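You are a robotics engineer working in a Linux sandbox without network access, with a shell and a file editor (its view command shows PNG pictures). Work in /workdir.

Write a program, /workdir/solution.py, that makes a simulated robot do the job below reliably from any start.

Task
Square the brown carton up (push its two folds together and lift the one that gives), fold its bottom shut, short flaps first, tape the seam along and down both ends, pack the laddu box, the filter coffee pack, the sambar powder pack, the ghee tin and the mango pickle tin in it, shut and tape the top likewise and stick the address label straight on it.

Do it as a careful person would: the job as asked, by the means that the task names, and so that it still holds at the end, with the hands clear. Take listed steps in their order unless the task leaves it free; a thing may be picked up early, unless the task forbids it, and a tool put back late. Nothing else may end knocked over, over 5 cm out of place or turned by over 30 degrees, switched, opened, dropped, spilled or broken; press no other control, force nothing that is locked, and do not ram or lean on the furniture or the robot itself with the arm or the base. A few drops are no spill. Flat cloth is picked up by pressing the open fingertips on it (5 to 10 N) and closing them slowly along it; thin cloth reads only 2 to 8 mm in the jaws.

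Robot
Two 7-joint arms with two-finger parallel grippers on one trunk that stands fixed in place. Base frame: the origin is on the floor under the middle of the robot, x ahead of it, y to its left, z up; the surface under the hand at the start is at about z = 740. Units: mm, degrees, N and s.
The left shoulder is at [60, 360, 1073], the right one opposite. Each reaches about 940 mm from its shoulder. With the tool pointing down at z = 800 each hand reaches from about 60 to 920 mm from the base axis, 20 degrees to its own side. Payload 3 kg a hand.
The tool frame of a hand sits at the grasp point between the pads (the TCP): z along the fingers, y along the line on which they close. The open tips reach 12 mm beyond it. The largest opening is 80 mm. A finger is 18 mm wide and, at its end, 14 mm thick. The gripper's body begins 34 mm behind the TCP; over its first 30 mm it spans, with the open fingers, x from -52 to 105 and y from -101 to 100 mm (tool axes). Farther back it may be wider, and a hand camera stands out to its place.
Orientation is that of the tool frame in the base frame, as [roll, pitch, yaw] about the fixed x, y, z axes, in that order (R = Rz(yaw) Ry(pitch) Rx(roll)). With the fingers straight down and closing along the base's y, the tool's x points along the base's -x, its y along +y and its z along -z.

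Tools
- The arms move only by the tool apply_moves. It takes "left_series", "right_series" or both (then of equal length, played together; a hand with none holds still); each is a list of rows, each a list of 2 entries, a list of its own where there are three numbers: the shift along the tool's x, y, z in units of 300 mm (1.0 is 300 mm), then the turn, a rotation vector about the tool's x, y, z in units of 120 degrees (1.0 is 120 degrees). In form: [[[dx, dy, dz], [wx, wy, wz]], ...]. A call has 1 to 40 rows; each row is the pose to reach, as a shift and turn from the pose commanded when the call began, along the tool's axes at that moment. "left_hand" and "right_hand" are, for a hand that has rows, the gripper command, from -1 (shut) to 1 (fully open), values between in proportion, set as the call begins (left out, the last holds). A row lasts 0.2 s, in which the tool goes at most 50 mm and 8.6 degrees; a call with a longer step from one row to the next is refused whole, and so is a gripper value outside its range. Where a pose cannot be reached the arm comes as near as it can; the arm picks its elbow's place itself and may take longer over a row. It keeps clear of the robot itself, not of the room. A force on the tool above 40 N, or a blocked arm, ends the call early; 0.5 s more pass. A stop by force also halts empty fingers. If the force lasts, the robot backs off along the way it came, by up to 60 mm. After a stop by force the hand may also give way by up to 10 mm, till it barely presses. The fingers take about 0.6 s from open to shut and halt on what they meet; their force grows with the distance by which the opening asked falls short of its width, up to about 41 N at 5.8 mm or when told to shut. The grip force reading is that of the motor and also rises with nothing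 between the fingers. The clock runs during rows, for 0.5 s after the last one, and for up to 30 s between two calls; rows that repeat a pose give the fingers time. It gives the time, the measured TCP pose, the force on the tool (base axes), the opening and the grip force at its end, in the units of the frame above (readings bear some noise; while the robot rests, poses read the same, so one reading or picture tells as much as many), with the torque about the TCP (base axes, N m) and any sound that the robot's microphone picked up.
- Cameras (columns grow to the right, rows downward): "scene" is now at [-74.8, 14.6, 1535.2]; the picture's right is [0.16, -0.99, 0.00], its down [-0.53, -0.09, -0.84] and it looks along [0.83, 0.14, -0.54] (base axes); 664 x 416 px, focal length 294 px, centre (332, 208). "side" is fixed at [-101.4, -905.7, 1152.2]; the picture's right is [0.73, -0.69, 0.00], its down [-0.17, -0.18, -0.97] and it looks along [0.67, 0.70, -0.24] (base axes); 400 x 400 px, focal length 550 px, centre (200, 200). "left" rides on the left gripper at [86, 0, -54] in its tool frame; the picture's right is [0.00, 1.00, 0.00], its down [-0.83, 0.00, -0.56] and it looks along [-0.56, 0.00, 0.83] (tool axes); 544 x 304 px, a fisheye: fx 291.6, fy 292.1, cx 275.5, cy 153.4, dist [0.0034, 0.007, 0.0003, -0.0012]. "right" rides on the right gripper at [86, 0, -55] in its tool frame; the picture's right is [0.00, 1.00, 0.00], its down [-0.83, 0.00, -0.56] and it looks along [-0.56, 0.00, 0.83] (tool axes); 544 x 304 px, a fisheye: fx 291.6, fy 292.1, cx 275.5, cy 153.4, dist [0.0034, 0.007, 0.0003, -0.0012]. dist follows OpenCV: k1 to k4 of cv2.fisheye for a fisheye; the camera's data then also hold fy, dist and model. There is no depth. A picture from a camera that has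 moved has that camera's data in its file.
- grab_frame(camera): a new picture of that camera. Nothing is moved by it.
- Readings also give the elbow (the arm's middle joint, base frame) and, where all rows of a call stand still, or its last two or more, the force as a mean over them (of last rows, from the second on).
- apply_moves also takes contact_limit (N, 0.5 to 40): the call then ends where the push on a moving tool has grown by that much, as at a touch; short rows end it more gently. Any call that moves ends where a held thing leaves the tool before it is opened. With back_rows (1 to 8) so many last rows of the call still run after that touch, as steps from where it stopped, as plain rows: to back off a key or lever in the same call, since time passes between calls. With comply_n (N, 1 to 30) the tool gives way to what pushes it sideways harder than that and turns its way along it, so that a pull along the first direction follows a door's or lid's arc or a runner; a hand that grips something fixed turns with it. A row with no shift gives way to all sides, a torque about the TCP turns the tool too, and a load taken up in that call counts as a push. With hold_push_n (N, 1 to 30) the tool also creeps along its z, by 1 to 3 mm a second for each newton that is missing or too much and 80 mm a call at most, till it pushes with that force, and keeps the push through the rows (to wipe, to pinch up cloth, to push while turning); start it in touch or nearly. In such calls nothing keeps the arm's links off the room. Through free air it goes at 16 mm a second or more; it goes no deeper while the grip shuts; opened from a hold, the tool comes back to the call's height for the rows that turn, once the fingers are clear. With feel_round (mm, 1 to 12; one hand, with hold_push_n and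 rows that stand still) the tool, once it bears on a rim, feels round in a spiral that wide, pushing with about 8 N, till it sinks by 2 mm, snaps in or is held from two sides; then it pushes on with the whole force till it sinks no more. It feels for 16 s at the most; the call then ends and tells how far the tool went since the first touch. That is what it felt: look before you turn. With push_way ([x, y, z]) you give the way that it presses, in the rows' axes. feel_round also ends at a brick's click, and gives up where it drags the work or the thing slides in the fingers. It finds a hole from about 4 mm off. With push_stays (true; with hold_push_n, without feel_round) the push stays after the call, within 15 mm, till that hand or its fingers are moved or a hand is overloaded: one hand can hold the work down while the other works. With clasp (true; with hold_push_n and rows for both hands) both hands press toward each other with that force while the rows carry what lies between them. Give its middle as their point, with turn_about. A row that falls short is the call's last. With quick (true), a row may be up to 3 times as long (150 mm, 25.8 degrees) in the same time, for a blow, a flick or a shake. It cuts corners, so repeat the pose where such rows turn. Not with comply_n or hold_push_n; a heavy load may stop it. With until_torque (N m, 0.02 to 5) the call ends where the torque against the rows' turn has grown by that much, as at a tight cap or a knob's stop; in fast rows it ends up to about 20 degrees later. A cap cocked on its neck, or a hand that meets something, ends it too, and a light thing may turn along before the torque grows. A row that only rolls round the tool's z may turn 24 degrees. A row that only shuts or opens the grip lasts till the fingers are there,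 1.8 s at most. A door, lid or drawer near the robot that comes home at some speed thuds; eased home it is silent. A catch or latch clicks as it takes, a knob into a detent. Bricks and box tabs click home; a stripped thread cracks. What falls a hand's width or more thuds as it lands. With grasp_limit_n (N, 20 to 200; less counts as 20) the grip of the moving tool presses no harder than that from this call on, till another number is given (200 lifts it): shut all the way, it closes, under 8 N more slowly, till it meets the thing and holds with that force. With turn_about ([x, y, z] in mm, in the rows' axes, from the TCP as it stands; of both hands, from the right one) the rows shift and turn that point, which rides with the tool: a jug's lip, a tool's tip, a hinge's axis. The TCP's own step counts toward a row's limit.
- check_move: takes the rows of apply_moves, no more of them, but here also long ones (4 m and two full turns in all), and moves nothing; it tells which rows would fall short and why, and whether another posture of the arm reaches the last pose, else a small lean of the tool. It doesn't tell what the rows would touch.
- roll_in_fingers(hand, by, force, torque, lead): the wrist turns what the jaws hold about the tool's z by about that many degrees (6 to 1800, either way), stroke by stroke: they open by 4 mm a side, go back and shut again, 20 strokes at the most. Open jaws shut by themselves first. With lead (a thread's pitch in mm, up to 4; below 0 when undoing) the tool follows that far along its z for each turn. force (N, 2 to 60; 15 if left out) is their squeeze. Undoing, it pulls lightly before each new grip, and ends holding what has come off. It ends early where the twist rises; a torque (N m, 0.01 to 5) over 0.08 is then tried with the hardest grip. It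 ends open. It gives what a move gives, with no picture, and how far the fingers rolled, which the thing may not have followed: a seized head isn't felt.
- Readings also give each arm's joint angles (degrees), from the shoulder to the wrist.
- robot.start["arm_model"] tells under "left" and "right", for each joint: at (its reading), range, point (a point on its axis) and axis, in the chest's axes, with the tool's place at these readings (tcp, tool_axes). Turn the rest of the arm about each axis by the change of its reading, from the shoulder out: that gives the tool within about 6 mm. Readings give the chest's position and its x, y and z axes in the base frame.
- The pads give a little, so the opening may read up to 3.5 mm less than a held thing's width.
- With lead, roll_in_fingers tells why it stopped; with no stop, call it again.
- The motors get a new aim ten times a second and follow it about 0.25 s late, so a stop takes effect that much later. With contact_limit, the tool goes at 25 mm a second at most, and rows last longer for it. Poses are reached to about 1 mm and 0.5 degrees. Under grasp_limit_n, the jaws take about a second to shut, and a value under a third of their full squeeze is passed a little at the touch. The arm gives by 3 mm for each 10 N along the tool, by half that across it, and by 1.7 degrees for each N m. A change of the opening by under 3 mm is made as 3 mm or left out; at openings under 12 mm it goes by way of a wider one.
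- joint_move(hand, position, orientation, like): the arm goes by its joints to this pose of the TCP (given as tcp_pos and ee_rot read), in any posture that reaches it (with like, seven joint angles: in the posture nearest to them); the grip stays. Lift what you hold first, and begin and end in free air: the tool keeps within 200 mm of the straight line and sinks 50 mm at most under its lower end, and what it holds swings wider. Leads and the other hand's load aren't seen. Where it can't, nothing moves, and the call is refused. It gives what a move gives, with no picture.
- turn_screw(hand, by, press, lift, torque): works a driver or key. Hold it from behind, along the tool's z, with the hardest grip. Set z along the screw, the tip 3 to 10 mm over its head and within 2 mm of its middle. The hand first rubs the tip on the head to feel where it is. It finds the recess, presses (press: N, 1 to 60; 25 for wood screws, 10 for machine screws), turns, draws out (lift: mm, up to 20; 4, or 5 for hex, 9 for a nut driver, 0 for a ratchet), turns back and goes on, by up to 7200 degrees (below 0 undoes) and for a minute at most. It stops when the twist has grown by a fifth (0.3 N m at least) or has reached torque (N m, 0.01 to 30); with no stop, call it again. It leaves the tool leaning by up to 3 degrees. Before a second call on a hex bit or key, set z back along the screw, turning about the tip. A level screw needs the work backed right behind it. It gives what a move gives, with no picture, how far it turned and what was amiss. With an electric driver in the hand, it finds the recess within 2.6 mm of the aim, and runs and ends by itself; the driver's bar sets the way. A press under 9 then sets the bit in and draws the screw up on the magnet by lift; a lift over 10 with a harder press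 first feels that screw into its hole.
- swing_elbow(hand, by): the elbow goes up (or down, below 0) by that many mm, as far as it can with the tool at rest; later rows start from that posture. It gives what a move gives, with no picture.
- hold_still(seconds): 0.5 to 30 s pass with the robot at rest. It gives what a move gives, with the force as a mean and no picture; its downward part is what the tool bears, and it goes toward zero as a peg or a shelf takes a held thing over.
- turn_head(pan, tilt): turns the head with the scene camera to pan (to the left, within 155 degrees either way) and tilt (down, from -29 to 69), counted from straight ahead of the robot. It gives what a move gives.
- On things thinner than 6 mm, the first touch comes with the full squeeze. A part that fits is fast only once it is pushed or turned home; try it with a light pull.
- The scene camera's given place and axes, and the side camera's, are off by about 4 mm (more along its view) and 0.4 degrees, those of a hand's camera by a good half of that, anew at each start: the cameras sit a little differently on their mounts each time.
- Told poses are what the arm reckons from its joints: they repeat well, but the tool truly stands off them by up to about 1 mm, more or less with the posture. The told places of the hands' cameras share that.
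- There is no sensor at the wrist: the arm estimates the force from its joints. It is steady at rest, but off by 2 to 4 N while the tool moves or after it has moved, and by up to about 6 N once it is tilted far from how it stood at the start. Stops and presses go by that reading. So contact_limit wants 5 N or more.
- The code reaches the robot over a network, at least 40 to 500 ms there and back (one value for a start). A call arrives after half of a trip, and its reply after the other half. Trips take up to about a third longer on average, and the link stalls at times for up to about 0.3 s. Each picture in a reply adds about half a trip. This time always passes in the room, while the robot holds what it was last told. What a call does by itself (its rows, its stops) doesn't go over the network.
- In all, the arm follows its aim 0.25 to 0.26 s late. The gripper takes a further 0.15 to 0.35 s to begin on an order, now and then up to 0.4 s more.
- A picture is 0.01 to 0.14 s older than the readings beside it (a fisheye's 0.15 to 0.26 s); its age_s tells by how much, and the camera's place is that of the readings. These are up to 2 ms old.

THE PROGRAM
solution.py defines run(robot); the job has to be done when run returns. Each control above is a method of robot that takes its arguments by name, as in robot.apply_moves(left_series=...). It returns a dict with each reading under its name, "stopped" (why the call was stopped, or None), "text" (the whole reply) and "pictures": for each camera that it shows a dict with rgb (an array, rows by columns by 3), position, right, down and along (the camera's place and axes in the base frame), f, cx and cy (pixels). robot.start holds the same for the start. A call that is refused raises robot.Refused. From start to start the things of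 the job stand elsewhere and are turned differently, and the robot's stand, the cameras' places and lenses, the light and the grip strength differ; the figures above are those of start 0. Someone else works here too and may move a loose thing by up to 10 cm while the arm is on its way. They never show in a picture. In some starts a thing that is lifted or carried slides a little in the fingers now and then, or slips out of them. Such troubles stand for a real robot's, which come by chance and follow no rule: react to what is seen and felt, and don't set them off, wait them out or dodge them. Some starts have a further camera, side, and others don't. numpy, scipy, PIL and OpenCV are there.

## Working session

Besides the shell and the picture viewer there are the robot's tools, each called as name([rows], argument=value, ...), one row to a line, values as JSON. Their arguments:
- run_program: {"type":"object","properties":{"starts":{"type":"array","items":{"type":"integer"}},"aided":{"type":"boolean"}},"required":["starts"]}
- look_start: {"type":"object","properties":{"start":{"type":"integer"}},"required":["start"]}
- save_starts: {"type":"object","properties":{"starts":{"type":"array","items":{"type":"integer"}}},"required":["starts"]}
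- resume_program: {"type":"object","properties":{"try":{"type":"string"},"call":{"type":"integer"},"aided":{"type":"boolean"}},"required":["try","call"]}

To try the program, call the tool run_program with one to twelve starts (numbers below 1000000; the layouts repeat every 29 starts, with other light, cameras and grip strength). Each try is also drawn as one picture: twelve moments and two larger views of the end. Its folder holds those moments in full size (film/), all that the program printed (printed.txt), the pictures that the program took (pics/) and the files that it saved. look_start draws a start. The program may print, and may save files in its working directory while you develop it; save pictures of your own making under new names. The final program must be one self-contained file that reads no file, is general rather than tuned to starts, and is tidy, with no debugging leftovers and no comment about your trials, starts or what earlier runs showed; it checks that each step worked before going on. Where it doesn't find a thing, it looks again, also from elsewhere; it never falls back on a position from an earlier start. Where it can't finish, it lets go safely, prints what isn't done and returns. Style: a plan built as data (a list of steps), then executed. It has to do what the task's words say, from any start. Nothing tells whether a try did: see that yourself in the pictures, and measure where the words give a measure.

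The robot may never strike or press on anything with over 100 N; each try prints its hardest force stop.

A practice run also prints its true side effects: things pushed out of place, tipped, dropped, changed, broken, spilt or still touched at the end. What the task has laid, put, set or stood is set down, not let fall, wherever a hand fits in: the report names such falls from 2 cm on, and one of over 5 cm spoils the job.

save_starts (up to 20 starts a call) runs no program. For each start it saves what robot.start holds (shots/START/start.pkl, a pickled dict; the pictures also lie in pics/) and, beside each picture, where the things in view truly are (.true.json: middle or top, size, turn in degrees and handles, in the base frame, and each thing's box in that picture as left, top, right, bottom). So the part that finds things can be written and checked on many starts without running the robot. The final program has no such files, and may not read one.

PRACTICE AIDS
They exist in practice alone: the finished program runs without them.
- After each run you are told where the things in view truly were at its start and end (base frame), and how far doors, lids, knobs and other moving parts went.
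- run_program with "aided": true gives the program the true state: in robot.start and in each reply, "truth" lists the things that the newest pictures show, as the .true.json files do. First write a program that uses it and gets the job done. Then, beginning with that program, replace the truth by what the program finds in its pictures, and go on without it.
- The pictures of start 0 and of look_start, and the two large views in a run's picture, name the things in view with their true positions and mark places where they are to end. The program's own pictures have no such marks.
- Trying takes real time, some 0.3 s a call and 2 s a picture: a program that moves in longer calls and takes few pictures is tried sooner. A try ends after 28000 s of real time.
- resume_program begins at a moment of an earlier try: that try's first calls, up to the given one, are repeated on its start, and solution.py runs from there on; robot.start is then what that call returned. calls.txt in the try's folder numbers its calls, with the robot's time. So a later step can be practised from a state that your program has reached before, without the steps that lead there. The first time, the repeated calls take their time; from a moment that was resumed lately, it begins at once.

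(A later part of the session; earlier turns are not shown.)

```bash
cd /workdir && cat src/h_tape.py
```

```text
# ---------------------------------------------------------------------- tape

GUN_LEAN = rot(Y, -18.5)  # the handle then rests against the hand, so that the gun cannot sag
GUN_GRIP = Pose(vec(0, 0, 29), DOWN @ GUN_LEAN)
OFF_THE_ROLL = GUN_GRIP.inverse() @ GUN_GRIP.moved(-12, 0, 5)
ROLLER = Pose(vec(-177, -33, 0), np.eye(3))
TAIL = 45
BRACING = rot(vec(0.6, 0.8, 0), -3) @ rot(Z, -55) @ DOWN
GUN_WAYPOINT = Pose(vec(680, -420, 1080), rot(Z, -15) @ rot(X, -50) @ rot(Z, 10) @ GUN_GRIP.R)


def rolling(y, height, pitch):
    """The right hand's pose for the gun's roller at y along the seam, the gun pitch degrees below level."""
    turn = axes(X, vec(0, cos(pitch), sin(pitch)))
    return Pose(vec(0, y, height) - turn @ ROLLER.p, turn @ GUN_LEAN)


def take_gun(job):
    body = job.body
    frame = sight(job, "tape gun", TAPE_GUN, lambda gun: {"right": viewing(gun.at(vec(10, 10, 30)), 290, gun.yaw)}).frame
    grip = frame @ GUN_GRIP
    behind = grip @ OFF_THE_ROLL
    body.move(right=[behind.moved(z=115), behind.moved(z=30)], jaws=50)
    if body.move(right=behind, mm=10, contact_limit=10):
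        raise Trouble("the hand has landed on the tape gun")
    body.move(right=[grip.moved(z=5), grip], mm=4)
    body.grip("right", 0, hold=5, grasp_limit_n=200)
    if not 18 < body.width("right") < 26:
        raise Trouble("the tape gun's handle is not in the jaws")
    job.holding["right"] = Held("tape gun", body.width("right"), job.dropped.pop("tape gun", grip))
    body.move(right=grip.moved(z=200), mm=20)
    body.move(right=GUN_WAYPOINT, deg=6)


def return_gun(job):
    body, grip = job.body, job.holding["right"].origin
    body.move(right=[GUN_WAYPOINT, grip.moved(z=200), grip.moved(z=25)], deg=6)
    body.move(right=grip.moved(z=-3), mm=4, contact_limit=8)
    body.grip("right", 50)
    del job.holding["right"]
    job.places["tape gun"] = grip @ GUN_GRIP.inverse()
    body.move(right=[grip.moved(z=5), grip @ OFF_THE_ROLL, (grip @ OFF_THE_ROLL).moved(z=250)])


def roll(body, rim, *steps, **options):
    body.move(right=[rim @ rolling(*step) for step in steps], **options)


def roll_on_wall(body, rim, side, start, pitch):
    """Set the roller on an end wall and roll a first stretch, pressing harder until tape is heard to run."""
    end = start + 20 * np.sign(-25 - start)
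    for depth in range(116, 103, -4):
        roll(body, rim, (side * depth, start, pitch), mm=3)
        roll(body, rim, (side * depth, end, pitch), mm=3)
        if body.heard("rip"):
            return side * depth
        roll(body, rim, (side * 135, end, pitch), (side * 135, start, pitch), mm=10)
    raise Trouble("the tape does not take on the end wall")


def shows_tape(pictures, points):
    """Whether a strip that differs from the card on both its sides covers these points, given as rows across it."""
    contrasts = []
    for picture in pictures:
        colours, seen = picture.sample(points, cv2.blur(picture.rgb, (3, 3)))
        logs = np.log(colours + 0.01)
        card = (logs[:, 0] + logs[:, 3]) / 2
        contrasts.append(np.linalg.norm(logs[:, 1:3] - card[:, None], axis=2).min(1) * seen.all(1))
    note('tape', (np.max(contrasts, 0) * 100).astype(int))
    return np.sum(np.max(contrasts, 0) < 0.07) <= 1


def check_tape(job, shape, height):
    """Look at the seam from above and at each end wall from its side."""
    body = job.body
    found = sight_carton(job, shape)
    rim = found.frame.moved(z=height)
    across = vec(-45, -9, 9, 45)[:, None] * X
    body.move(**{hand: viewing(rim.at(vec(0, 114 * side, -50)), 200, rim.yaw - 90 * side, 56)
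                 for hand, side in zip(HANDS, (1, -1))}, jaws=80)
    stretches = {"seam": (found.pictures, block((0,), range(-104, 105, 8), (2,))),
                 **{hand + " end": ([body.picture(hand)], block((0,), (114 * side,), range(-10, -35, -4)))
                    for hand, side in zip(HANDS, (1, -1))}}
    body.move(**HOME)
    bare = [name for name, (pictures, line) in stretches.items() if not shows_tape(pictures, rim.at(line[:, None] + across))]
    if bare:
        raise Trouble("there is no tape on the " + " or the ".join(bare))


def tape_seam(job, shape, height):
    """While the left hand holds the carton: roll tape up the right end, along the seam and down the left end."""
    body = job.body
    if body.aim["left"].p[2] > TABLE + height + 60:
        hold_flaps_again(body, sight_carton(job, shape).frame.moved(z=height))
    rim = sight_carton(job, shape, ["right"]).frame.moved(z=height)
    take_gun(job)

    roll(body, rim, (-170, 36, 85), deg=6)
    roll(body, rim, (-170, -TAIL, 85), (-140, -TAIL, 85), mm=15)
    wall = roll_on_wall(body, rim, -1, -TAIL, 85)
    roll(body, rim, (wall, 0, 85), (-116, 6, 85), (-110, 8, 85), (-100, 6, 85), (-60, 5, 85), mm=5)
    body.move(left=rim @ holding_down(0, 50, 20), mm=5)
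    body.move(left=[rim @ holding_down(0, 90, 60), rim @ holding_down(0, 300, 100), ASIDE], mm=25)
    roll(body, rim, (-20, 5, 70), (20, 5, 55), (60, 5, 45), (105, 6, 45), mm=6, deg=3)
    roll(body, rim, (112, 12, 45), (134, 12, 35), (134, -8, 16), mm=5, deg=3)

    brace = Pose(rim.at(vec(0, 64, 6)), BRACING)
    around = [Pose(vec(560, 400, 1230), BRACING), Pose(vec(600, 30, 1200), BRACING), brace.moved(z=90)]
    try:
        body.move(left=around + [brace.moved(z=28)], right=body.aim["right"], jaws=0)
        body.move(left=brace, right=body.aim["right"], mm=4)
        wall = roll_on_wall(body, rim, 1, -8, 16)
        roll(body, rim, (wall, -TAIL, 16), (135, -TAIL, 16), mm=4)
    finally:
        body.move(left=around[::-1])

    roll(body, rim, *[(y, -TAIL, pitch) for y, pitch in ((140, 40), (150, 55), (165, 70), (180, 85), (230, 85))], mm=10)
    roll(body, rim, (230, 170, 85), (-200, 170, 85))
    return_gun(job)
    body.go_home()
    check_tape(job, shape, height)
```

```bash
cd /workdir && cat src/a_geometry.py src/c_things.py src/d_body.py src/e_looking.py
```

```text
"""Square a flat carton up, tape its bottom, pack it, tape its top and label it.

Lengths are in mm, angles in degrees. PLAN, near the end, lists the steps.
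"""
from contextlib import suppress
from typing import NamedTuple

import cv2
import numpy as np
from scipy.optimize import minimize
from scipy.spatial.transform import Rotation

# ------------------------------------------------------------------ geometry

X, Y, Z = np.eye(3)
HANDS = ("left", "right")
TABLE = 740.0


class Trouble(Exception):
    """A step did not do what it should."""


class Lost(Trouble):
    """A thing is not where it was last seen."""

    def __init__(self, name, shape):
        super().__init__(f"the {name} is not to be seen at its place")
        self.sought = {name: shape}


def vec(*values):
    return np.array(values, float)


def unit(v):
    return np.asarray(v, float) / np.linalg.norm(v)


def sin(degrees):
    return np.sin(np.radians(degrees))


def cos(degrees):
    return np.cos(np.radians(degrees))


def wrap(degrees, period=360):
    return (degrees + period / 2) % period - period / 2


def rot(axis, degrees):
    return Rotation.from_rotvec(unit(axis) * np.radians(degrees)).as_matrix()


def axes(z, x):
    """The orientation with this z axis and about this x axis."""
    z = unit(z)
    x = unit(x - np.dot(x, z) * z)
    return np.column_stack([x, np.cross(z, x), z])


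def turn_between(a, b):
    """The rotation vector, in degrees and in the axes of a, that leads from a to b."""
    return np.degrees(Rotation.from_matrix(a.T @ b).as_rotvec())


class Pose(NamedTuple):
    p: np.ndarray
    R: np.ndarray

    def __matmul__(self, other):
        return Pose(self.at(other.p), self.R @ other.R)

    def at(self, points):
        return self.p + np.asarray(points, float) @ self.R.T

    def local(self, points):
        return (np.asarray(points, float) - self.p) @ self.R

    def inverse(self):
        return Pose(-self.p @ self.R, self.R.T)

    def moved(self, x=0, y=0, z=0):
        return Pose(self.p + vec(x, y, z), self.R)

    def level(self, z):
        return Pose(vec(self.p[0], self.p[1], z), self.R)

    def towards(self, other, share):
        turn = np.radians(turn_between(self.R, other.R)) * share
        return Pose(self.p + (other.p - self.p) * share, self.R @ Rotation.from_rotvec(turn).as_matrix())

    def gap(self, other):
        return np.linalg.norm(self.p - other.p), np.linalg.norm(turn_between(self.R, other.R))

    @property
    def yaw(self):
        return np.degrees(np.arctan2(self.R[1, 0], self.R[0, 0]))


def spot(x, y, yaw=0, z=TABLE):
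    """An upright frame, by default on the table."""
    return Pose(vec(x, y, z), rot(Z, yaw))


def block(xs, ys, zs):
    return np.array([(x, y, z) for x in xs for y in ys for z in zs], float)


def drum(x, y, radius, zs):
    return np.array([(x + radius * cos(a), y + radius * sin(a), z) for a in range(0, 360, 15) for z in zs])


DOWN = axes(-Z, -X)

# -------------------------------------------------------------------- things
# A carton's frame has x across it, away from the robot, and y along its seam.

HALF_WIDTH, HALF_LENGTH, FLAP = 77, 112, 75
UPRIGHT_RIM, UPTURNED_RIM = 103.0, 176.5
FEEDER_HEIGHT = 75


class Good(NamedTuple):
    """A thing to pack, its place in the carton, and how the hand leans and slants to get it there."""
    name: str
    size: tuple
    colour: Colour
    place: tuple
    lean: float
    slant: float
    lift: float

    @property
    def round(self):
        return self.size[0] == self.size[1]

    @property
    def shape(self):
        length, width, height = self.size
        solid = (drum(0, 0, width / 2, (0, height)) if self.round
                 else block((-length / 2, length / 2), (-width / 2, width / 2), (0, height)))
        return Shape(lambda: [(self.colour, solid)], length / 2 + 20, height, 0.6)


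GOODS = (
    Good("laddu box", (110, 55, 35), Colour((-32, -7), 0.15, 0.8), (6, -43, 0), 20, 20, 10),
    Good("filter coffee pack", (90, 50, 36), Colour((115, 170), 0.09, 0.8), (6, 38, 0), 20, -16, 14),
    Good("sambar powder pack", (85, 50, 30), Colour((7, 26), 0.2, 0.8), (6, 38, 36), 17, -12, 2),
    Good("ghee tin", (54, 54, 40), Colour((35, 58), 0.2, 1.0), (-24, -43, 35), 5, 8, 2),
    Good("mango pickle tin", (54, 54, 40), Colour((-8, 9), 0.15, 1.0), (34, -43, 35), 25, 10, 4),
)


def flat_parts():
    return [(CARD, block((-125.5, 125.5), (-185, 185), (0, 9)))]


def tube_parts(skew):
    """The squared carton on its side, its top skew mm to the left of its bottom."""
    return [(CARD, np.vstack([block((-125.5, 125.5), (-113, 113), (0,)),
                              block((-125.5, 125.5), (skew - 113, skew + 113), (156,))]))]


def carton_parts(rim, near=None, far=None, right=None, left=None):
    """The standing carton, shut or with its upper flaps leaning outward by these angles."""
    if near is None:
        return [(CARD, block((-79, 79), (-114, 114), (0, rim + 2)))]
    solids = [block((-79, 79), (-114, 114), (0, rim))] * (rim == UPRIGHT_RIM)
    for side, long, short in ((-1, near, right), (1, far, left)):
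        solids += [vec(side * HALF_WIDTH, 0, 0) + block((-2, 2), (-112, 112), (0, rim)),
                   vec(0, side * HALF_LENGTH, 0) + block((-77, 77), (-2, 2), (0, rim - 4)),
                   vec(side * HALF_WIDTH, 0, rim) + block((-2, 2), (-110, 110), (0, FLAP)) @ rot(Y, side * long).T,
                   vec(0, side * HALF_LENGTH, rim - 4) + block((-73, 73), (-2, 2), (0, FLAP)) @ rot(X, -side * short).T]
    return [(CARD, solid) for solid in solids]


def gun_parts():
    """The tape gun on its side: handle, roll and hub, about the place where it is gripped."""
    return [(RED, block((-117.5, 12), (-12, 12), (17, 41))),
            (ROLL, drum(71, 26, 55.5, (5.5, 52.5))),
            (RED, drum(71, 26, 36, (52,)))]


def label_shape(height):
    return Shape(lambda: [(PAPER, block((-57, 57), (-38, 38), (height,)))], 70, height, 0.4)


FLAT = Shape(flat_parts, 230, 9, 0.68)
TUBE = Shape(tube_parts, 200, 156, 0.7, joints=(0,))
UPTURNED_OPEN = Shape(lambda: carton_parts(UPTURNED_RIM, 0, 0, 0, 0), 220, UPTURNED_RIM + FLAP, 0.45)
UPTURNED_SHUT = Shape(lambda: carton_parts(UPTURNED_RIM), 200, UPTURNED_RIM, 0.6)
UPRIGHT_OPEN = Shape(lambda: carton_parts(UPRIGHT_RIM, 0, 0, 0, 0), 200, UPRIGHT_RIM + FLAP, 0.45)
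UPRIGHT_SPREAD = Shape(lambda *flaps: carton_parts(UPRIGHT_RIM, *flaps), 220, UPRIGHT_RIM + 40, 0.45, (50,) * 4)
UPRIGHT_SHUT = Shape(lambda: carton_parts(UPRIGHT_RIM), 180, UPRIGHT_RIM, 0.6)
TAPE_GUN = Shape(gun_parts, 150, 40, 0.6, symmetry=360)
LABEL = label_shape(FEEDER_HEIGHT)

# --------------------------------------------------------------------- robot

HOME = {"left": Pose(vec(600, 130, 1150), DOWN), "right": Pose(vec(600, -340, 1150), DOWN)}
ASIDE = Pose(vec(600, 480, 1150), DOWN)
HOME_JOINTS = {"left": [20, 4, 3, 101, 0, 74, 23], "right": [2, -4, 0, 111, 0, 72, 2]}
SHOULDER = {"left": vec(60, 360), "right": vec(60, -360)}
CAMERA_PLACE = vec(86, 0, -54.5)
HAND_SOLIDS = [block((-33, 33), (-106, 106), (-30, -110)), block((-56, 104), (-22, 22), (-30, -90)),
               drum(0, 0, 52, (-100, -200))]


class Body:
    """The robot, moved along poses that are given in the base frame."""

    def __init__(self, robot):
        self.robot = robot
        self.reply = robot.start
        self.aim = {hand: self.pose(hand) for hand in HANDS}
        self.grey = {}

    def pose(self, hand):
        turn = Rotation.from_euler("xyz", self.reply[hand + "_ee_rot"], degrees=True)
        return Pose(vec(*self.reply[hand + "_tcp_pos"]), turn.as_matrix())

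    def force(self, hand):
        return vec(*self.reply[hand + "_force"])

    def width(self, hand):
        return self.reply[hand + "_grip_width"]

    def heard(self, sound):
        return any(line.startswith("heard") and sound in line for line in self.reply["text"].splitlines())

    def move(self, left=None, right=None, jaws=None, mm=40, deg=8, hold=0, **options):
        """Take each hand through its pose or list of poses, by at most mm and deg a row.

        jaws is the opening of the hands that move, or one for each by name.
        Tells whether a contact_limit was met; any other stop is trouble.
        """
        ways = {hand: [self.aim[hand]] + (way if isinstance(way, list) else [way])
                for hand, way in zip(HANDS, (left, right)) if way is not None}
        legs = max(len(way) for way in ways.values())
        ways = {hand: way + way[-1:] * (legs - len(way)) for hand, way in ways.items()}
        rows = []
        for leg in range(1, legs):
            gaps = np.array([way[leg - 1].gap(way[leg]) for way in ways.values()])
            count = max(1, int(np.ceil((gaps / (mm, deg)).max() - 1e-6)))
            rows += [{hand: way[leg - 1].towards(way[leg], (i + 1) / count) for hand, way in ways.items()}
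                     for i in range(count)]
        rows += rows[-1:] * hold
        if jaws is not None:
            openings = jaws if isinstance(jaws, dict) else dict.fromkeys(ways, jaws)
            options.update({hand + "_hand": float(opening) / 40 - 1 for hand, opening in openings.items()})
        for first in range(0, len(rows), 40):
            if self.play(rows[first:first + 40], options):
                return True
        return False

    def play(self, rows, options):
        series = {}
        for hand in rows[0]:
            origin = self.aim[hand]
            series[hand + "_series"] = [[(origin.local(row[hand].p) / 300).tolist(),
                                         (turn_between(origin.R, row[hand].R) / 120).tolist()] for row in rows]
        self.reply = self.robot.apply_moves(**series, **options)
        self.aim.update(rows[-1])
        stopped = self.reply["stopped"]
        short = [hand for hand in rows[0] if max(np.divide(self.aim[hand].gap(self.pose(hand)), (25, 12))) > 1]
        if stopped or short:
            self.aim = {hand: self.pose(hand) for hand in HANDS}
        if stopped and "contact_limit" not in options:
            raise Trouble(f"the arm stopped: {stopped}")
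        if short and not stopped:
            raise Trouble(f"the {short[0]} hand fell short of its pose")
        return bool(stopped)

    def move_both(self, frame, pairs, **options):
        """Take both hands through pairs of poses that are given in a frame."""
        return self.move(*([frame @ pair[i] for pair in pairs] for i in (0, 1)), **options)

    def grip(self, hand, opening, hold=3, **options):
        self.move(**{hand: self.aim[hand]}, jaws=opening, hold=hold, **options)

    def go_home(self, *hands):
        """Bring raised hands to their rest and their usual posture, first the one that reaches farther across."""
        for hand in sorted(hands or HANDS, key=lambda hand: (self.aim[hand].p - HOME[hand].p)[1] / SHOULDER[hand][1]):
            euler = Rotation.from_matrix(HOME[hand].R).as_euler("xyz", degrees=True)
            self.reply = self.robot.joint_move(hand=hand, position=HOME[hand].p.tolist(),
                                               orientation=euler.tolist(), like=HOME_JOINTS[hand])
            self.aim[hand] = HOME[hand]
            if self.reply["stopped"]:
                self.aim[hand] = self.pose(hand)
                raise Trouble(f"the arm stopped: {self.reply['stopped']}")

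    def picture(self, camera):
        """A new picture in which both hands are masked out."""
        data = self.robot.grab_frame(camera=camera)["pictures"][camera]
        hidden = []
        for hand in HANDS:
            half = self.width(hand) / 2
            finger = np.vstack([block((-13, 13), (half - 3, half + 18), (-9, 15)),
                                block((-15, 15), (half + 3, half + 32), (-34,))])
            solids = [finger, finger * (1, -1, 1)] + HAND_SOLIDS * (hand != camera)
            hidden += [self.pose(hand).at(solid) for solid in solids]
        picture = Picture(data, hidden, self.grey.get(camera))
        self.grey[camera] = picture.grey
        return picture


def reach_of(hand, frame):
    """How far a place is from a hand's shoulder, and in which direction."""
    offset = frame.p[:2] - SHOULDER[hand]
    return np.linalg.norm(offset), np.degrees(np.arctan2(offset[1], offset[0]))


def viewing(target, distance, heading=0, slant=24, bank=0):
    """The pose from which a hand's camera sees the target, slant degrees off the vertical."""
    turn = rot(Z, heading) @ rot(X, bank) @ rot(Y, 30 - slant)
    eye = target + turn @ vec(-sin(30), 0, cos(30)) * distance
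    return Pose(eye - turn @ DOWN @ CAMERA_PLACE, turn @ DOWN)

# ------------------------------------------------------------------- looking

FLAT_SPOT = spot(672, -160, -10)
BOTTOM_SPOT = spot(658, -182, -4)
WORK_SPOT = spot(660, -190, -14)
TOP_SPOT = spot(668, -135, -2)
LOOKOUTS = (HOME, {hand: pose.moved(-70, -130, 30) for hand, pose in HOME.items()},
            {hand: pose.moved(70, 110, 0) for hand, pose in HOME.items()})


class Held(NamedTuple):
    """A thing in a hand, its width in the jaws, and the hand's pose that puts it back."""
    name: str
    width: float
    origin: Pose


class Job:
    """The robot, where each thing was last seen, what each hand holds, and what has slipped out."""

    def __init__(self, robot):
        self.body = Body(robot)
        self.places = {}
        self.holding = {}
        self.dropped = {}


def search_table(job, shapes):
    """Find these things from above, going on to further lookouts while one is missing."""
    body, missing = job.body, dict(shapes)
    body.go_home()
    for lookout in LOOKOUTS:
        body.move(**lookout, jaws=80)
        pictures = [body.picture(camera) for camera in HANDS + ("scene",) * (lookout is LOOKOUTS[-1])]
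        for name, shape in list(missing.items()):
            sightings = [found for picture in pictures if (found := recognise([picture], shape))]
            if sightings:
                job.places[name] = max(sightings, key=lambda found: found.match * found.seen).frame
                del missing[name]
        if not missing:
            return pictures
    raise Trouble("cannot find the " + " or the ".join(missing))


def sight(job, name, shape, views):
    """Look at a thing from views(its frame), a pose for each hand by name, following it if it has moved."""
    body = job.body
    for _ in range(4):
        expected = job.places[name]
        poses = views(expected)
        body.move(**poses)
        found = recognise([body.picture(hand) for hand in poses], shape, expected)
        if found is None:
            break
        job.places[name] = found.frame
        if np.linalg.norm(found.frame.p - expected.p) < 30:
            return found
    raise Lost(name, shape)


def sight_carton(job, shape, hands=HANDS):
    def views(frame):
        top = frame.at(vec(0, 0, shape.height))
        distance = {FLAT: 380, TUBE: 330}.get(shape, 290)
        bank = 20 * (len(hands) - 1)
        return {hand: viewing(top + 60 * side * Y, distance, 0, 24, -bank * side)
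                for hand, side in zip(HANDS, (1, -1)) if hand in hands}

    return sight(job, "carton", shape, views)


def survey(job):
    search_table(job, {"carton": FLAT, "tape gun": TAPE_GUN, "address label": LABEL,
                       **{good.name: good.shape for good in GOODS}})
```

```bash
cd /workdir && cat src/f_carton.py src/g_flaps.py
```

```text
# ------------------------------------------------ squaring and turning over


def slide_flat_carton(job):
    """Press on both ends of the flat carton and slide it to where the hands reach its folds well."""
    body = job.body
    for _ in range(4):
        frame = sight_carton(job, FLAT).frame
        distance, angle = frame.gap(FLAT_SPOT)
        if distance < 10 and angle < 3:
            return
        nearer = np.clip(reach_of("left", frame @ spot(0, 120, 0, 0))[0] - 770, 0, 60)
        pressing = [Pose(vec(-nearer, 120 * side, 19), axes(-Z, side * Y)) for side in (1, -1)]
        body.move_both(frame, [raised(pressing, 130), raised(pressing, 14)], jaws=50)
        body.move_both(frame, [pressing], mm=2.5)
        body.move_both(FLAT_SPOT, [pressing], mm=8, deg=2)
        body.move_both(FLAT_SPOT, [raised(pressing, 150)])
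        job.places["carton"] = FLAT_SPOT
    raise Trouble("the flat carton does not slide into place")


def at_folds(opening, squeeze, swing=None):
    """Fingertips at the flat carton's two folds as its lower crease opens and its long wall swings up."""
    diagonal = np.hypot(220 + 150 * cos(opening), 150 * sin(opening))
    if swing is None:
        level = np.degrees(np.arcsin(150 * sin(opening) / diagonal))
        swing = level + (opening - level) * max(0, 1 - opening / 40)
    other = opening - swing
    drift = np.clip((opening - 20) / 70, 0, 1)
    crease = vec(-21 * drift, -35 - 110 * drift, 14)
    tips = (crease + vec(0, 220 * cos(swing) - squeeze, 220 * sin(swing)),
            crease + vec(0, squeeze - 150 * cos(other), 150 * sin(other)))
    tilts = np.clip(other - 36, 0, 50), np.clip(swing - 30, 0, 50) * (opening > 50)
    turns = [rot(X, -side * tilt) @ axes(-Z, side * Y) for side, tilt in zip((1, -1), tilts)]
    return [Pose(tip + 9 * turn[:, 0], turn) for tip, turn in zip(tips, turns)]


def raised(pair, height):
    return [pose.moved(z=height) for pose in pair]


def square_up(job):
    """Push the folds together, lift the left one, and bend the creases past square so that they stay."""
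    body = job.body
    slide_flat_carton(job)
    frame = job.places["carton"]
    apart = at_folds(0, -12)
    body.move_both(frame, [raised(apart, 130), raised(apart, 25)], jaws=50)
    body.move_both(frame, [apart, at_folds(0, 14)], mm=5)
    body.move_both(frame, [at_folds(*step) for step in ((4, 14), (8, 12), (12, 9), (16, 6), (22, 3))], mm=4)
    body.move_both(frame, [at_folds(opening, -1) for opening in range(30, 91, 10)], mm=10)

    def bend(*steps, **options):
        body.move_both(frame, [at_folds(opening, -2, swing) for opening, swing in steps], deg=4, **options)

    bend((100, 39), (110, 43), (120, 45), mm=8)
    bend((128, 46), (136, 47), (136, 46), mm=4, contact_limit=15)
    bend((133, 40), (127, 30), (118, 22), (112, 17), mm=8)
    left, right = at_folds(112, -2, 17)
    body.move(left=frame @ left.moved(y=30), mm=3)
    body.move_both(frame, [(left.moved(0, 60, 30), right.moved(0, -40, 20))], mm=10)
    body.move_both(frame, [(left.moved(0, 60, 130), right.moved(0, -40, 160))])
    job.places["carton"] = frame @ spot(-21, -35, 0, 0)
    skew, = sight_carton(job, TUBE).joints
    if abs(skew) > 65:
        raise Trouble("the carton has not stayed square")


def at_end_wall(side, tilt, roll, squeeze):
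    """Fingertips at an end wall, the hand tilt degrees below level and rolled about its own axis."""
    reach = HALF_LENGTH + 2 + 12 * cos(tilt) + 9 * sin(tilt) - squeeze
    return Pose(side * reach * Y, rot(X, side * tilt) @ rot(Y, roll) @ axes(-side * Y, -Z))


def shove(job, distance):
    """Push the carton along its seam, to the left or, below 0, to the right."""
    body, frame, side = job.body, job.places["carton"], -1 if distance > 0 else 1
    pushing = at_end_wall(side, 45, 0, 0).moved(z=65)
    hand, other = HANDS[::side]
    body.move(**{hand: [frame @ pushing.moved(0, 45 * side, 150), frame @ pushing.moved(y=25 * side)],
                 other: HOME[other].moved(y=-120 * side)}, jaws=60)
    body.move(**{hand: frame @ pushing.moved(y=distance)}, mm=8)
    body.move(**{hand: [frame @ pushing.moved(y=distance + 25 * side), frame @ pushing.moved(0, distance + 45 * side, 200)]})
    job.places["carton"] = frame @ spot(0, distance, 0, 0)


def turn_over(job, hold, landing, angle, tilt, opening, left_ahead=0):
    """Clasp the carton at the frame hold, roll it by the angle, and set it down with that frame at landing.

    With the left hand rolled 90 degrees ahead, its fingers lie one above the other and keep a tube square.
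    """
    body, squeeze = job.body, 10

    def carry(*steps, **options):
        body.move(*[[frame @ at_end_wall(side, slope, roll + left_ahead * (side > 0), push)
                     for frame, slope, roll, push in steps] for side in (1, -1)], **options)

    carry((hold.moved(z=190), 50, 0, -50), (hold.moved(z=70), tilt, 0, -25), (hold, tilt, 0, -14), jaws=opening, mm=25)
    carry((hold, tilt, 0, squeeze), mm=4)
    aloft = landing.level(TABLE + 190)
    carry((hold.moved(z=25), tilt, 0, squeeze), (aloft, tilt, 0, squeeze), mm=10, deg=3)
    carry(*[(aloft, tilt, roll, squeeze) for roll in range(45, angle + 1, 45)], mm=15)
    carry((landing.moved(z=10), tilt, angle, squeeze), mm=12)
    carry((landing.moved(z=-1), tilt, angle, squeeze), mm=2)
    carry((landing, tilt, angle, -15), mm=5)
    carry((landing.moved(z=50), 15, angle, -45), (landing.level(1100), 50, angle - 90, -90))
    body.go_home()


def stand_bottom_up(job):
    found = sight_carton(job, TUBE)
    aside = WORK_SPOT.p[1] - 22 - found.frame.p[1] - found.joints[0] / 2
    if abs(aside) > 22:
        shove(job, aside)
        found = sight_carton(job, TUBE)
    skew, = found.joints
    height = np.sqrt(150 ** 2 - skew ** 2) - 23
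    hold = found.frame @ spot(-21, 0.8 * skew, 0, height)
    turn_over(job, hold, BOTTOM_SPOT @ spot(height - 79, 0, 0, 125.5 + 21), 90, 2, {"left": 26, "right": 42}, left_ahead=90)
    job.places["carton"] = BOTTOM_SPOT
    sight_carton(job, UPTURNED_OPEN)


def turn_upright(job):
    hold = sight_carton(job, UPTURNED_SHUT).frame @ spot(0, 0, 0, UPTURNED_RIM + 2 - 75)
    turn_over(job, hold, WORK_SPOT @ spot(0, 0, 0, 75), 180, 7, 40)
    job.places["carton"] = WORK_SPOT

# --------------------------------------------------------------------- flaps
# These poses are given in the frame of the carton's rim. Side 1 is left, or far.


def touching(turn, finger, point, normal):
    """The pose in which the fingertip, at finger along the tool's y, touches a plane at a point."""
    depth = np.abs(turn.T @ normal) @ (9, 7, 7)
    return Pose(point + normal * depth - turn @ vec(0, finger, 5), turn)


def on_short_flap(side, folded, out, turn, finger, gap=0):
    """A fingertip on the outer face of a short flap, out mm from its crease."""
    along, normal = vec(0, -side * sin(folded), cos(folded)), vec(0, side * cos(folded), sin(folded))
    return touching(turn, finger, vec(0, side * 110, -4) + out * along + (4 + gap) * normal, normal)


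def folding_short(folded, out, gap=0, beside=0):
    """Both hands on the short flaps, the left one nearer and the right one farther by beside."""
    return [on_short_flap(side, folded, out, rot(X, -side * 30) @ DOWN, -side * 47, gap).moved(x=-side * beside)
            for side in (1, -1)]


def pinching_long(side, folded, back=0):
    """The right hand at the end of a long flap, with the flap between its jaws; it stays level at a spread flap."""
    out = np.interp(folded, (-55, -10, 20), (40, 58, 64))
    return Pose(vec(side * 75, -104 - back, -1) + rot(Y, -side * folded) @ vec(side * 2, 0, out),
                rot(Y, -side * max(folded, -10)) @ axes(Y, Z))


def holding_down(x, y, height, tilt=60):
    """The left hand's fingertips across the top, height above the shut flaps."""
    return touching(rot(X, tilt) @ axes(-Y, -Z), 0, vec(x, y, 4 + height), Z)


ON_BOTH_SHORT_FLAPS = Pose(vec(-42, 0, 11), DOWN)


def fold_upright_short_flaps(body, rim):
    """Overbend both short flaps, so that they stay low enough for the left hand to press both."""
    start = folding_short(0, 58, 15)
    body.move_both(rim, [raised(start, 110), start], jaws=80, mm=25)
    body.move_both(rim, [folding_short(folded, 58 - folded / 15) for folded in range(0, 91, 15)], mm=8)
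    body.move_both(rim, [folding_short(folded, 52) for folded in (100, 110, 122)], mm=4)
    body.move_both(rim, [folding_short(folded, 52) for folded in (105, 90, 70, 50)], mm=10)
    left, right = raised(folding_short(40, 55), 60)
    body.move_both(rim, [(left, right), (left.moved(z=20), right.moved(0, -120, 20))])
    body.move(left=[rim @ ON_BOTH_SHORT_FLAPS.moved(z=110), rim @ ON_BOTH_SHORT_FLAPS.moved(z=50)], mm=25)
    body.move(left=rim @ ON_BOTH_SHORT_FLAPS, mm=5)


def fold_spread_short_flaps(body, rim):
    """Fold both short flaps; the right hand keeps its flap down until the left hand presses both."""
    start = folding_short(-65, 88, 8)
    body.move_both(rim, [raised(start, 110), start], jaws=80, mm=25)
    arc = ((-60, 72, 12), (-45, 62, 8), (-20, 58, 3), (0, 58), (15, 58), (30, 58), (45, 58),
           (60, 56, 0, 14), (75, 54, 0, 28), (90, 52, 0, 42))
    body.move_both(rim, [folding_short(*step) for step in arc], mm=8)
    body.move_both(rim, [folding_short(100, 50, 0, 42), folding_short(108, 48, 0, 42)], mm=4)
    keeping = folding_short(96, 45, 0, 42)[1]
    rising = [folding_short(folded, 52, 0, 42)[0] for folded in (90, 70, 50, 35)]
    rising.append(on_short_flap(1, 30, 60, DOWN, 47, 10).moved(x=-42))
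    body.move(left=[rim @ pose for pose in rising], right=rim @ keeping, mm=10)
    pressing = [on_short_flap(1, folded, 60, DOWN, 47).moved(x=-42) for folded in (35, 50, 65, 80)]
    body.move(left=[rim @ pose for pose in pressing + [ON_BOTH_SHORT_FLAPS]], mm=8)
    body.move(right=[rim @ keeping.moved(0, -20, 25), rim @ keeping.moved(0, -90, 90)])


def fold_long_flap(body, rim, side, rest):
    upright = -min(rest, 10)
    body.move(right=rim @ pinching_long(side, -rest, 50), jaws=70)
    body.move(right=[rim @ pinching_long(side, folded) for folded in np.linspace(-rest, upright, 3)], mm=10)
    body.grip("right", 0)
    if body.width("right") < 1.5:
        raise Trouble("the flap is not in the jaws")
    body.move(right=[rim @ pinching_long(side, folded) for folded in np.linspace(upright, 74, 14)], deg=7)


def release_long_flap(body, rim, side):
    body.grip("right", 10)
    body.move(right=rim @ pinching_long(side, 72, 30), mm=10)


def fold_shut(job, shape, height, fold_short_flaps):
    """Fold the short flaps, then the long ones; the left hand stays on them."""
    body = job.body
    found = sight_carton(job, shape)
    rim = found.frame.moved(z=height)
    near, far = found.joints[:2] or (0, 0)
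    fold_short_flaps(body, rim)
    fold_long_flap(body, rim, 1, far)
    body.move(left=[rim @ ON_BOTH_SHORT_FLAPS.moved(z=70), rim @ holding_down(40, 130, 80),
                    rim @ holding_down(77, 92, 50, 30)], mm=20)
    body.move(left=rim @ holding_down(77, 92, 10, 30), mm=6)
    release_long_flap(body, rim, 1)
    body.move(left=rim @ holding_down(77, 92, -3, 30), right=rim @ pinching_long(1, 20, 35))
    fold_long_flap(body, rim, -1, near)
    body.move(left=[rim @ holding_down(77, 92, 60, 30), rim @ holding_down(10, 50, 65)], mm=15)
    body.move(left=rim @ holding_down(10, 50, 13), mm=4)
    release_long_flap(body, rim, -1)
    body.move(left=[rim @ holding_down(5, 50, 0), rim @ holding_down(0, 48, -13)], mm=3)
    body.move(right=[rim @ Pose(vec(0, -170, 100), rot(X, -10) @ axes(Y, Z)),
                     rim @ Pose(vec(0, -270, 150), rot(X, -50) @ rot(Y, 120) @ axes(Y, -Z)), HOME["right"]])


def hold_flaps_again(body, rim):
    """Press both folded long flaps down once more."""
    body.move(left=[rim @ holding_down(0, 90, 170), rim @ holding_down(0, 50, 75)], right=HOME["right"], jaws=80)
    body.move(left=[rim @ holding_down(0, 50, 5), rim @ holding_down(0, 48, -13)], mm=4)


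def spreading_short(spread, out, gap=0):
    pair = []
    for side in (1, -1):
        along, normal = vec(0, side * sin(spread), cos(spread)), vec(0, -side * cos(spread), sin(spread))
        point = vec(0, side * HALF_LENGTH, -4) + out * along + (2 + gap) * normal
        pair.append(touching(rot(X, -side * 15) @ DOWN, -side * 47, point, normal))
    return pair


def spreading_long(spread, out, gap=0):
    pair = []
    for side in (-1, 1):
        along, normal = vec(side * sin(spread), 0, cos(spread)), vec(-side * cos(spread), 0, sin(spread))
        turn = rot(X, side * 20) @ rot(Y, side * 10) @ axes(-Z, side * X)
        point = vec(side * HALF_WIDTH, 0, 0) + out * along + (2 + gap + 7 * abs(turn[:, 1] @ normal)) * normal
        pair.append(touching(turn, 0, point, normal))
    return pair


def spread_flaps(job):
    """Bend the four top flaps outward, two opposite ones at a time, so that a hand fits in."""
    body = job.body
    rim = sight_carton(job, UPRIGHT_OPEN).frame.moved(z=UPRIGHT_RIM)

    def bend(pushing, start, opening):
        body.move_both(rim, [raised(start, 80)], jaws=opening, hold=2)
        body.move_both(rim, [start], mm=10)
        body.move_both(rim, [pushing(0, 66)] + [pushing(spread, 58) for spread in range(15, 106, 15)], mm=10)
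        body.move_both(rim, [pushing(spread, 58) for spread in (80, 55, 40)] + [raised(pushing(40, 58), 130)], mm=15)

    bend(spreading_short, spreading_short(0, 60, 15), 80)
    start = spreading_long(0, 68, 10)
    body.move(left=rim @ Pose(vec(-60, 150, 170), start[0].R),
              right=[rim @ Pose(vec(60, -200, 170), rot(Z, 90) @ DOWN), rim @ Pose(vec(70, -120, 170), start[1].R)], jaws=0)
    bend(spreading_long, start, 0)
    body.move(left=HOME["left"], right=Pose(vec(720, -330, 1080), rot(Z, 90) @ DOWN), jaws=80)
    body.go_home()
    if min(sight_carton(job, UPRIGHT_SPREAD).joints) < 25:
        raise Trouble("the flaps have sprung back")


def draw_carton_left(job):
    """Hook two fingertips behind the left wall and draw the packed carton to where the arms cross freely over it."""
    body = job.body
    body.go_home()
    rim = sight_carton(job, UPRIGHT_SPREAD).frame.moved(z=UPRIGHT_RIM)
    goal = TOP_SPOT.moved(z=UPRIGHT_RIM)
    turn = rot(X, 10) @ rot(Z, 90) @ DOWN
    hooked = touching(turn, 0, vec(0, 110, -12), -Y)
    free = hooked.moved(y=-14)
    body.move(left=HOME["left"].moved(y=120), right=(rim @ free).level(1050), jaws={"right": 70})
    body.move(right=rim @ free.moved(z=40))
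    body.move(right=[rim @ free, rim @ hooked, goal @ hooked], mm=8, deg=2)
    body.move(right=[goal @ free, goal @ free.moved(z=130)], mm=20)
    job.places["carton"] = TOP_SPOT
    body.move(right=HOME["right"], jaws=80)
```

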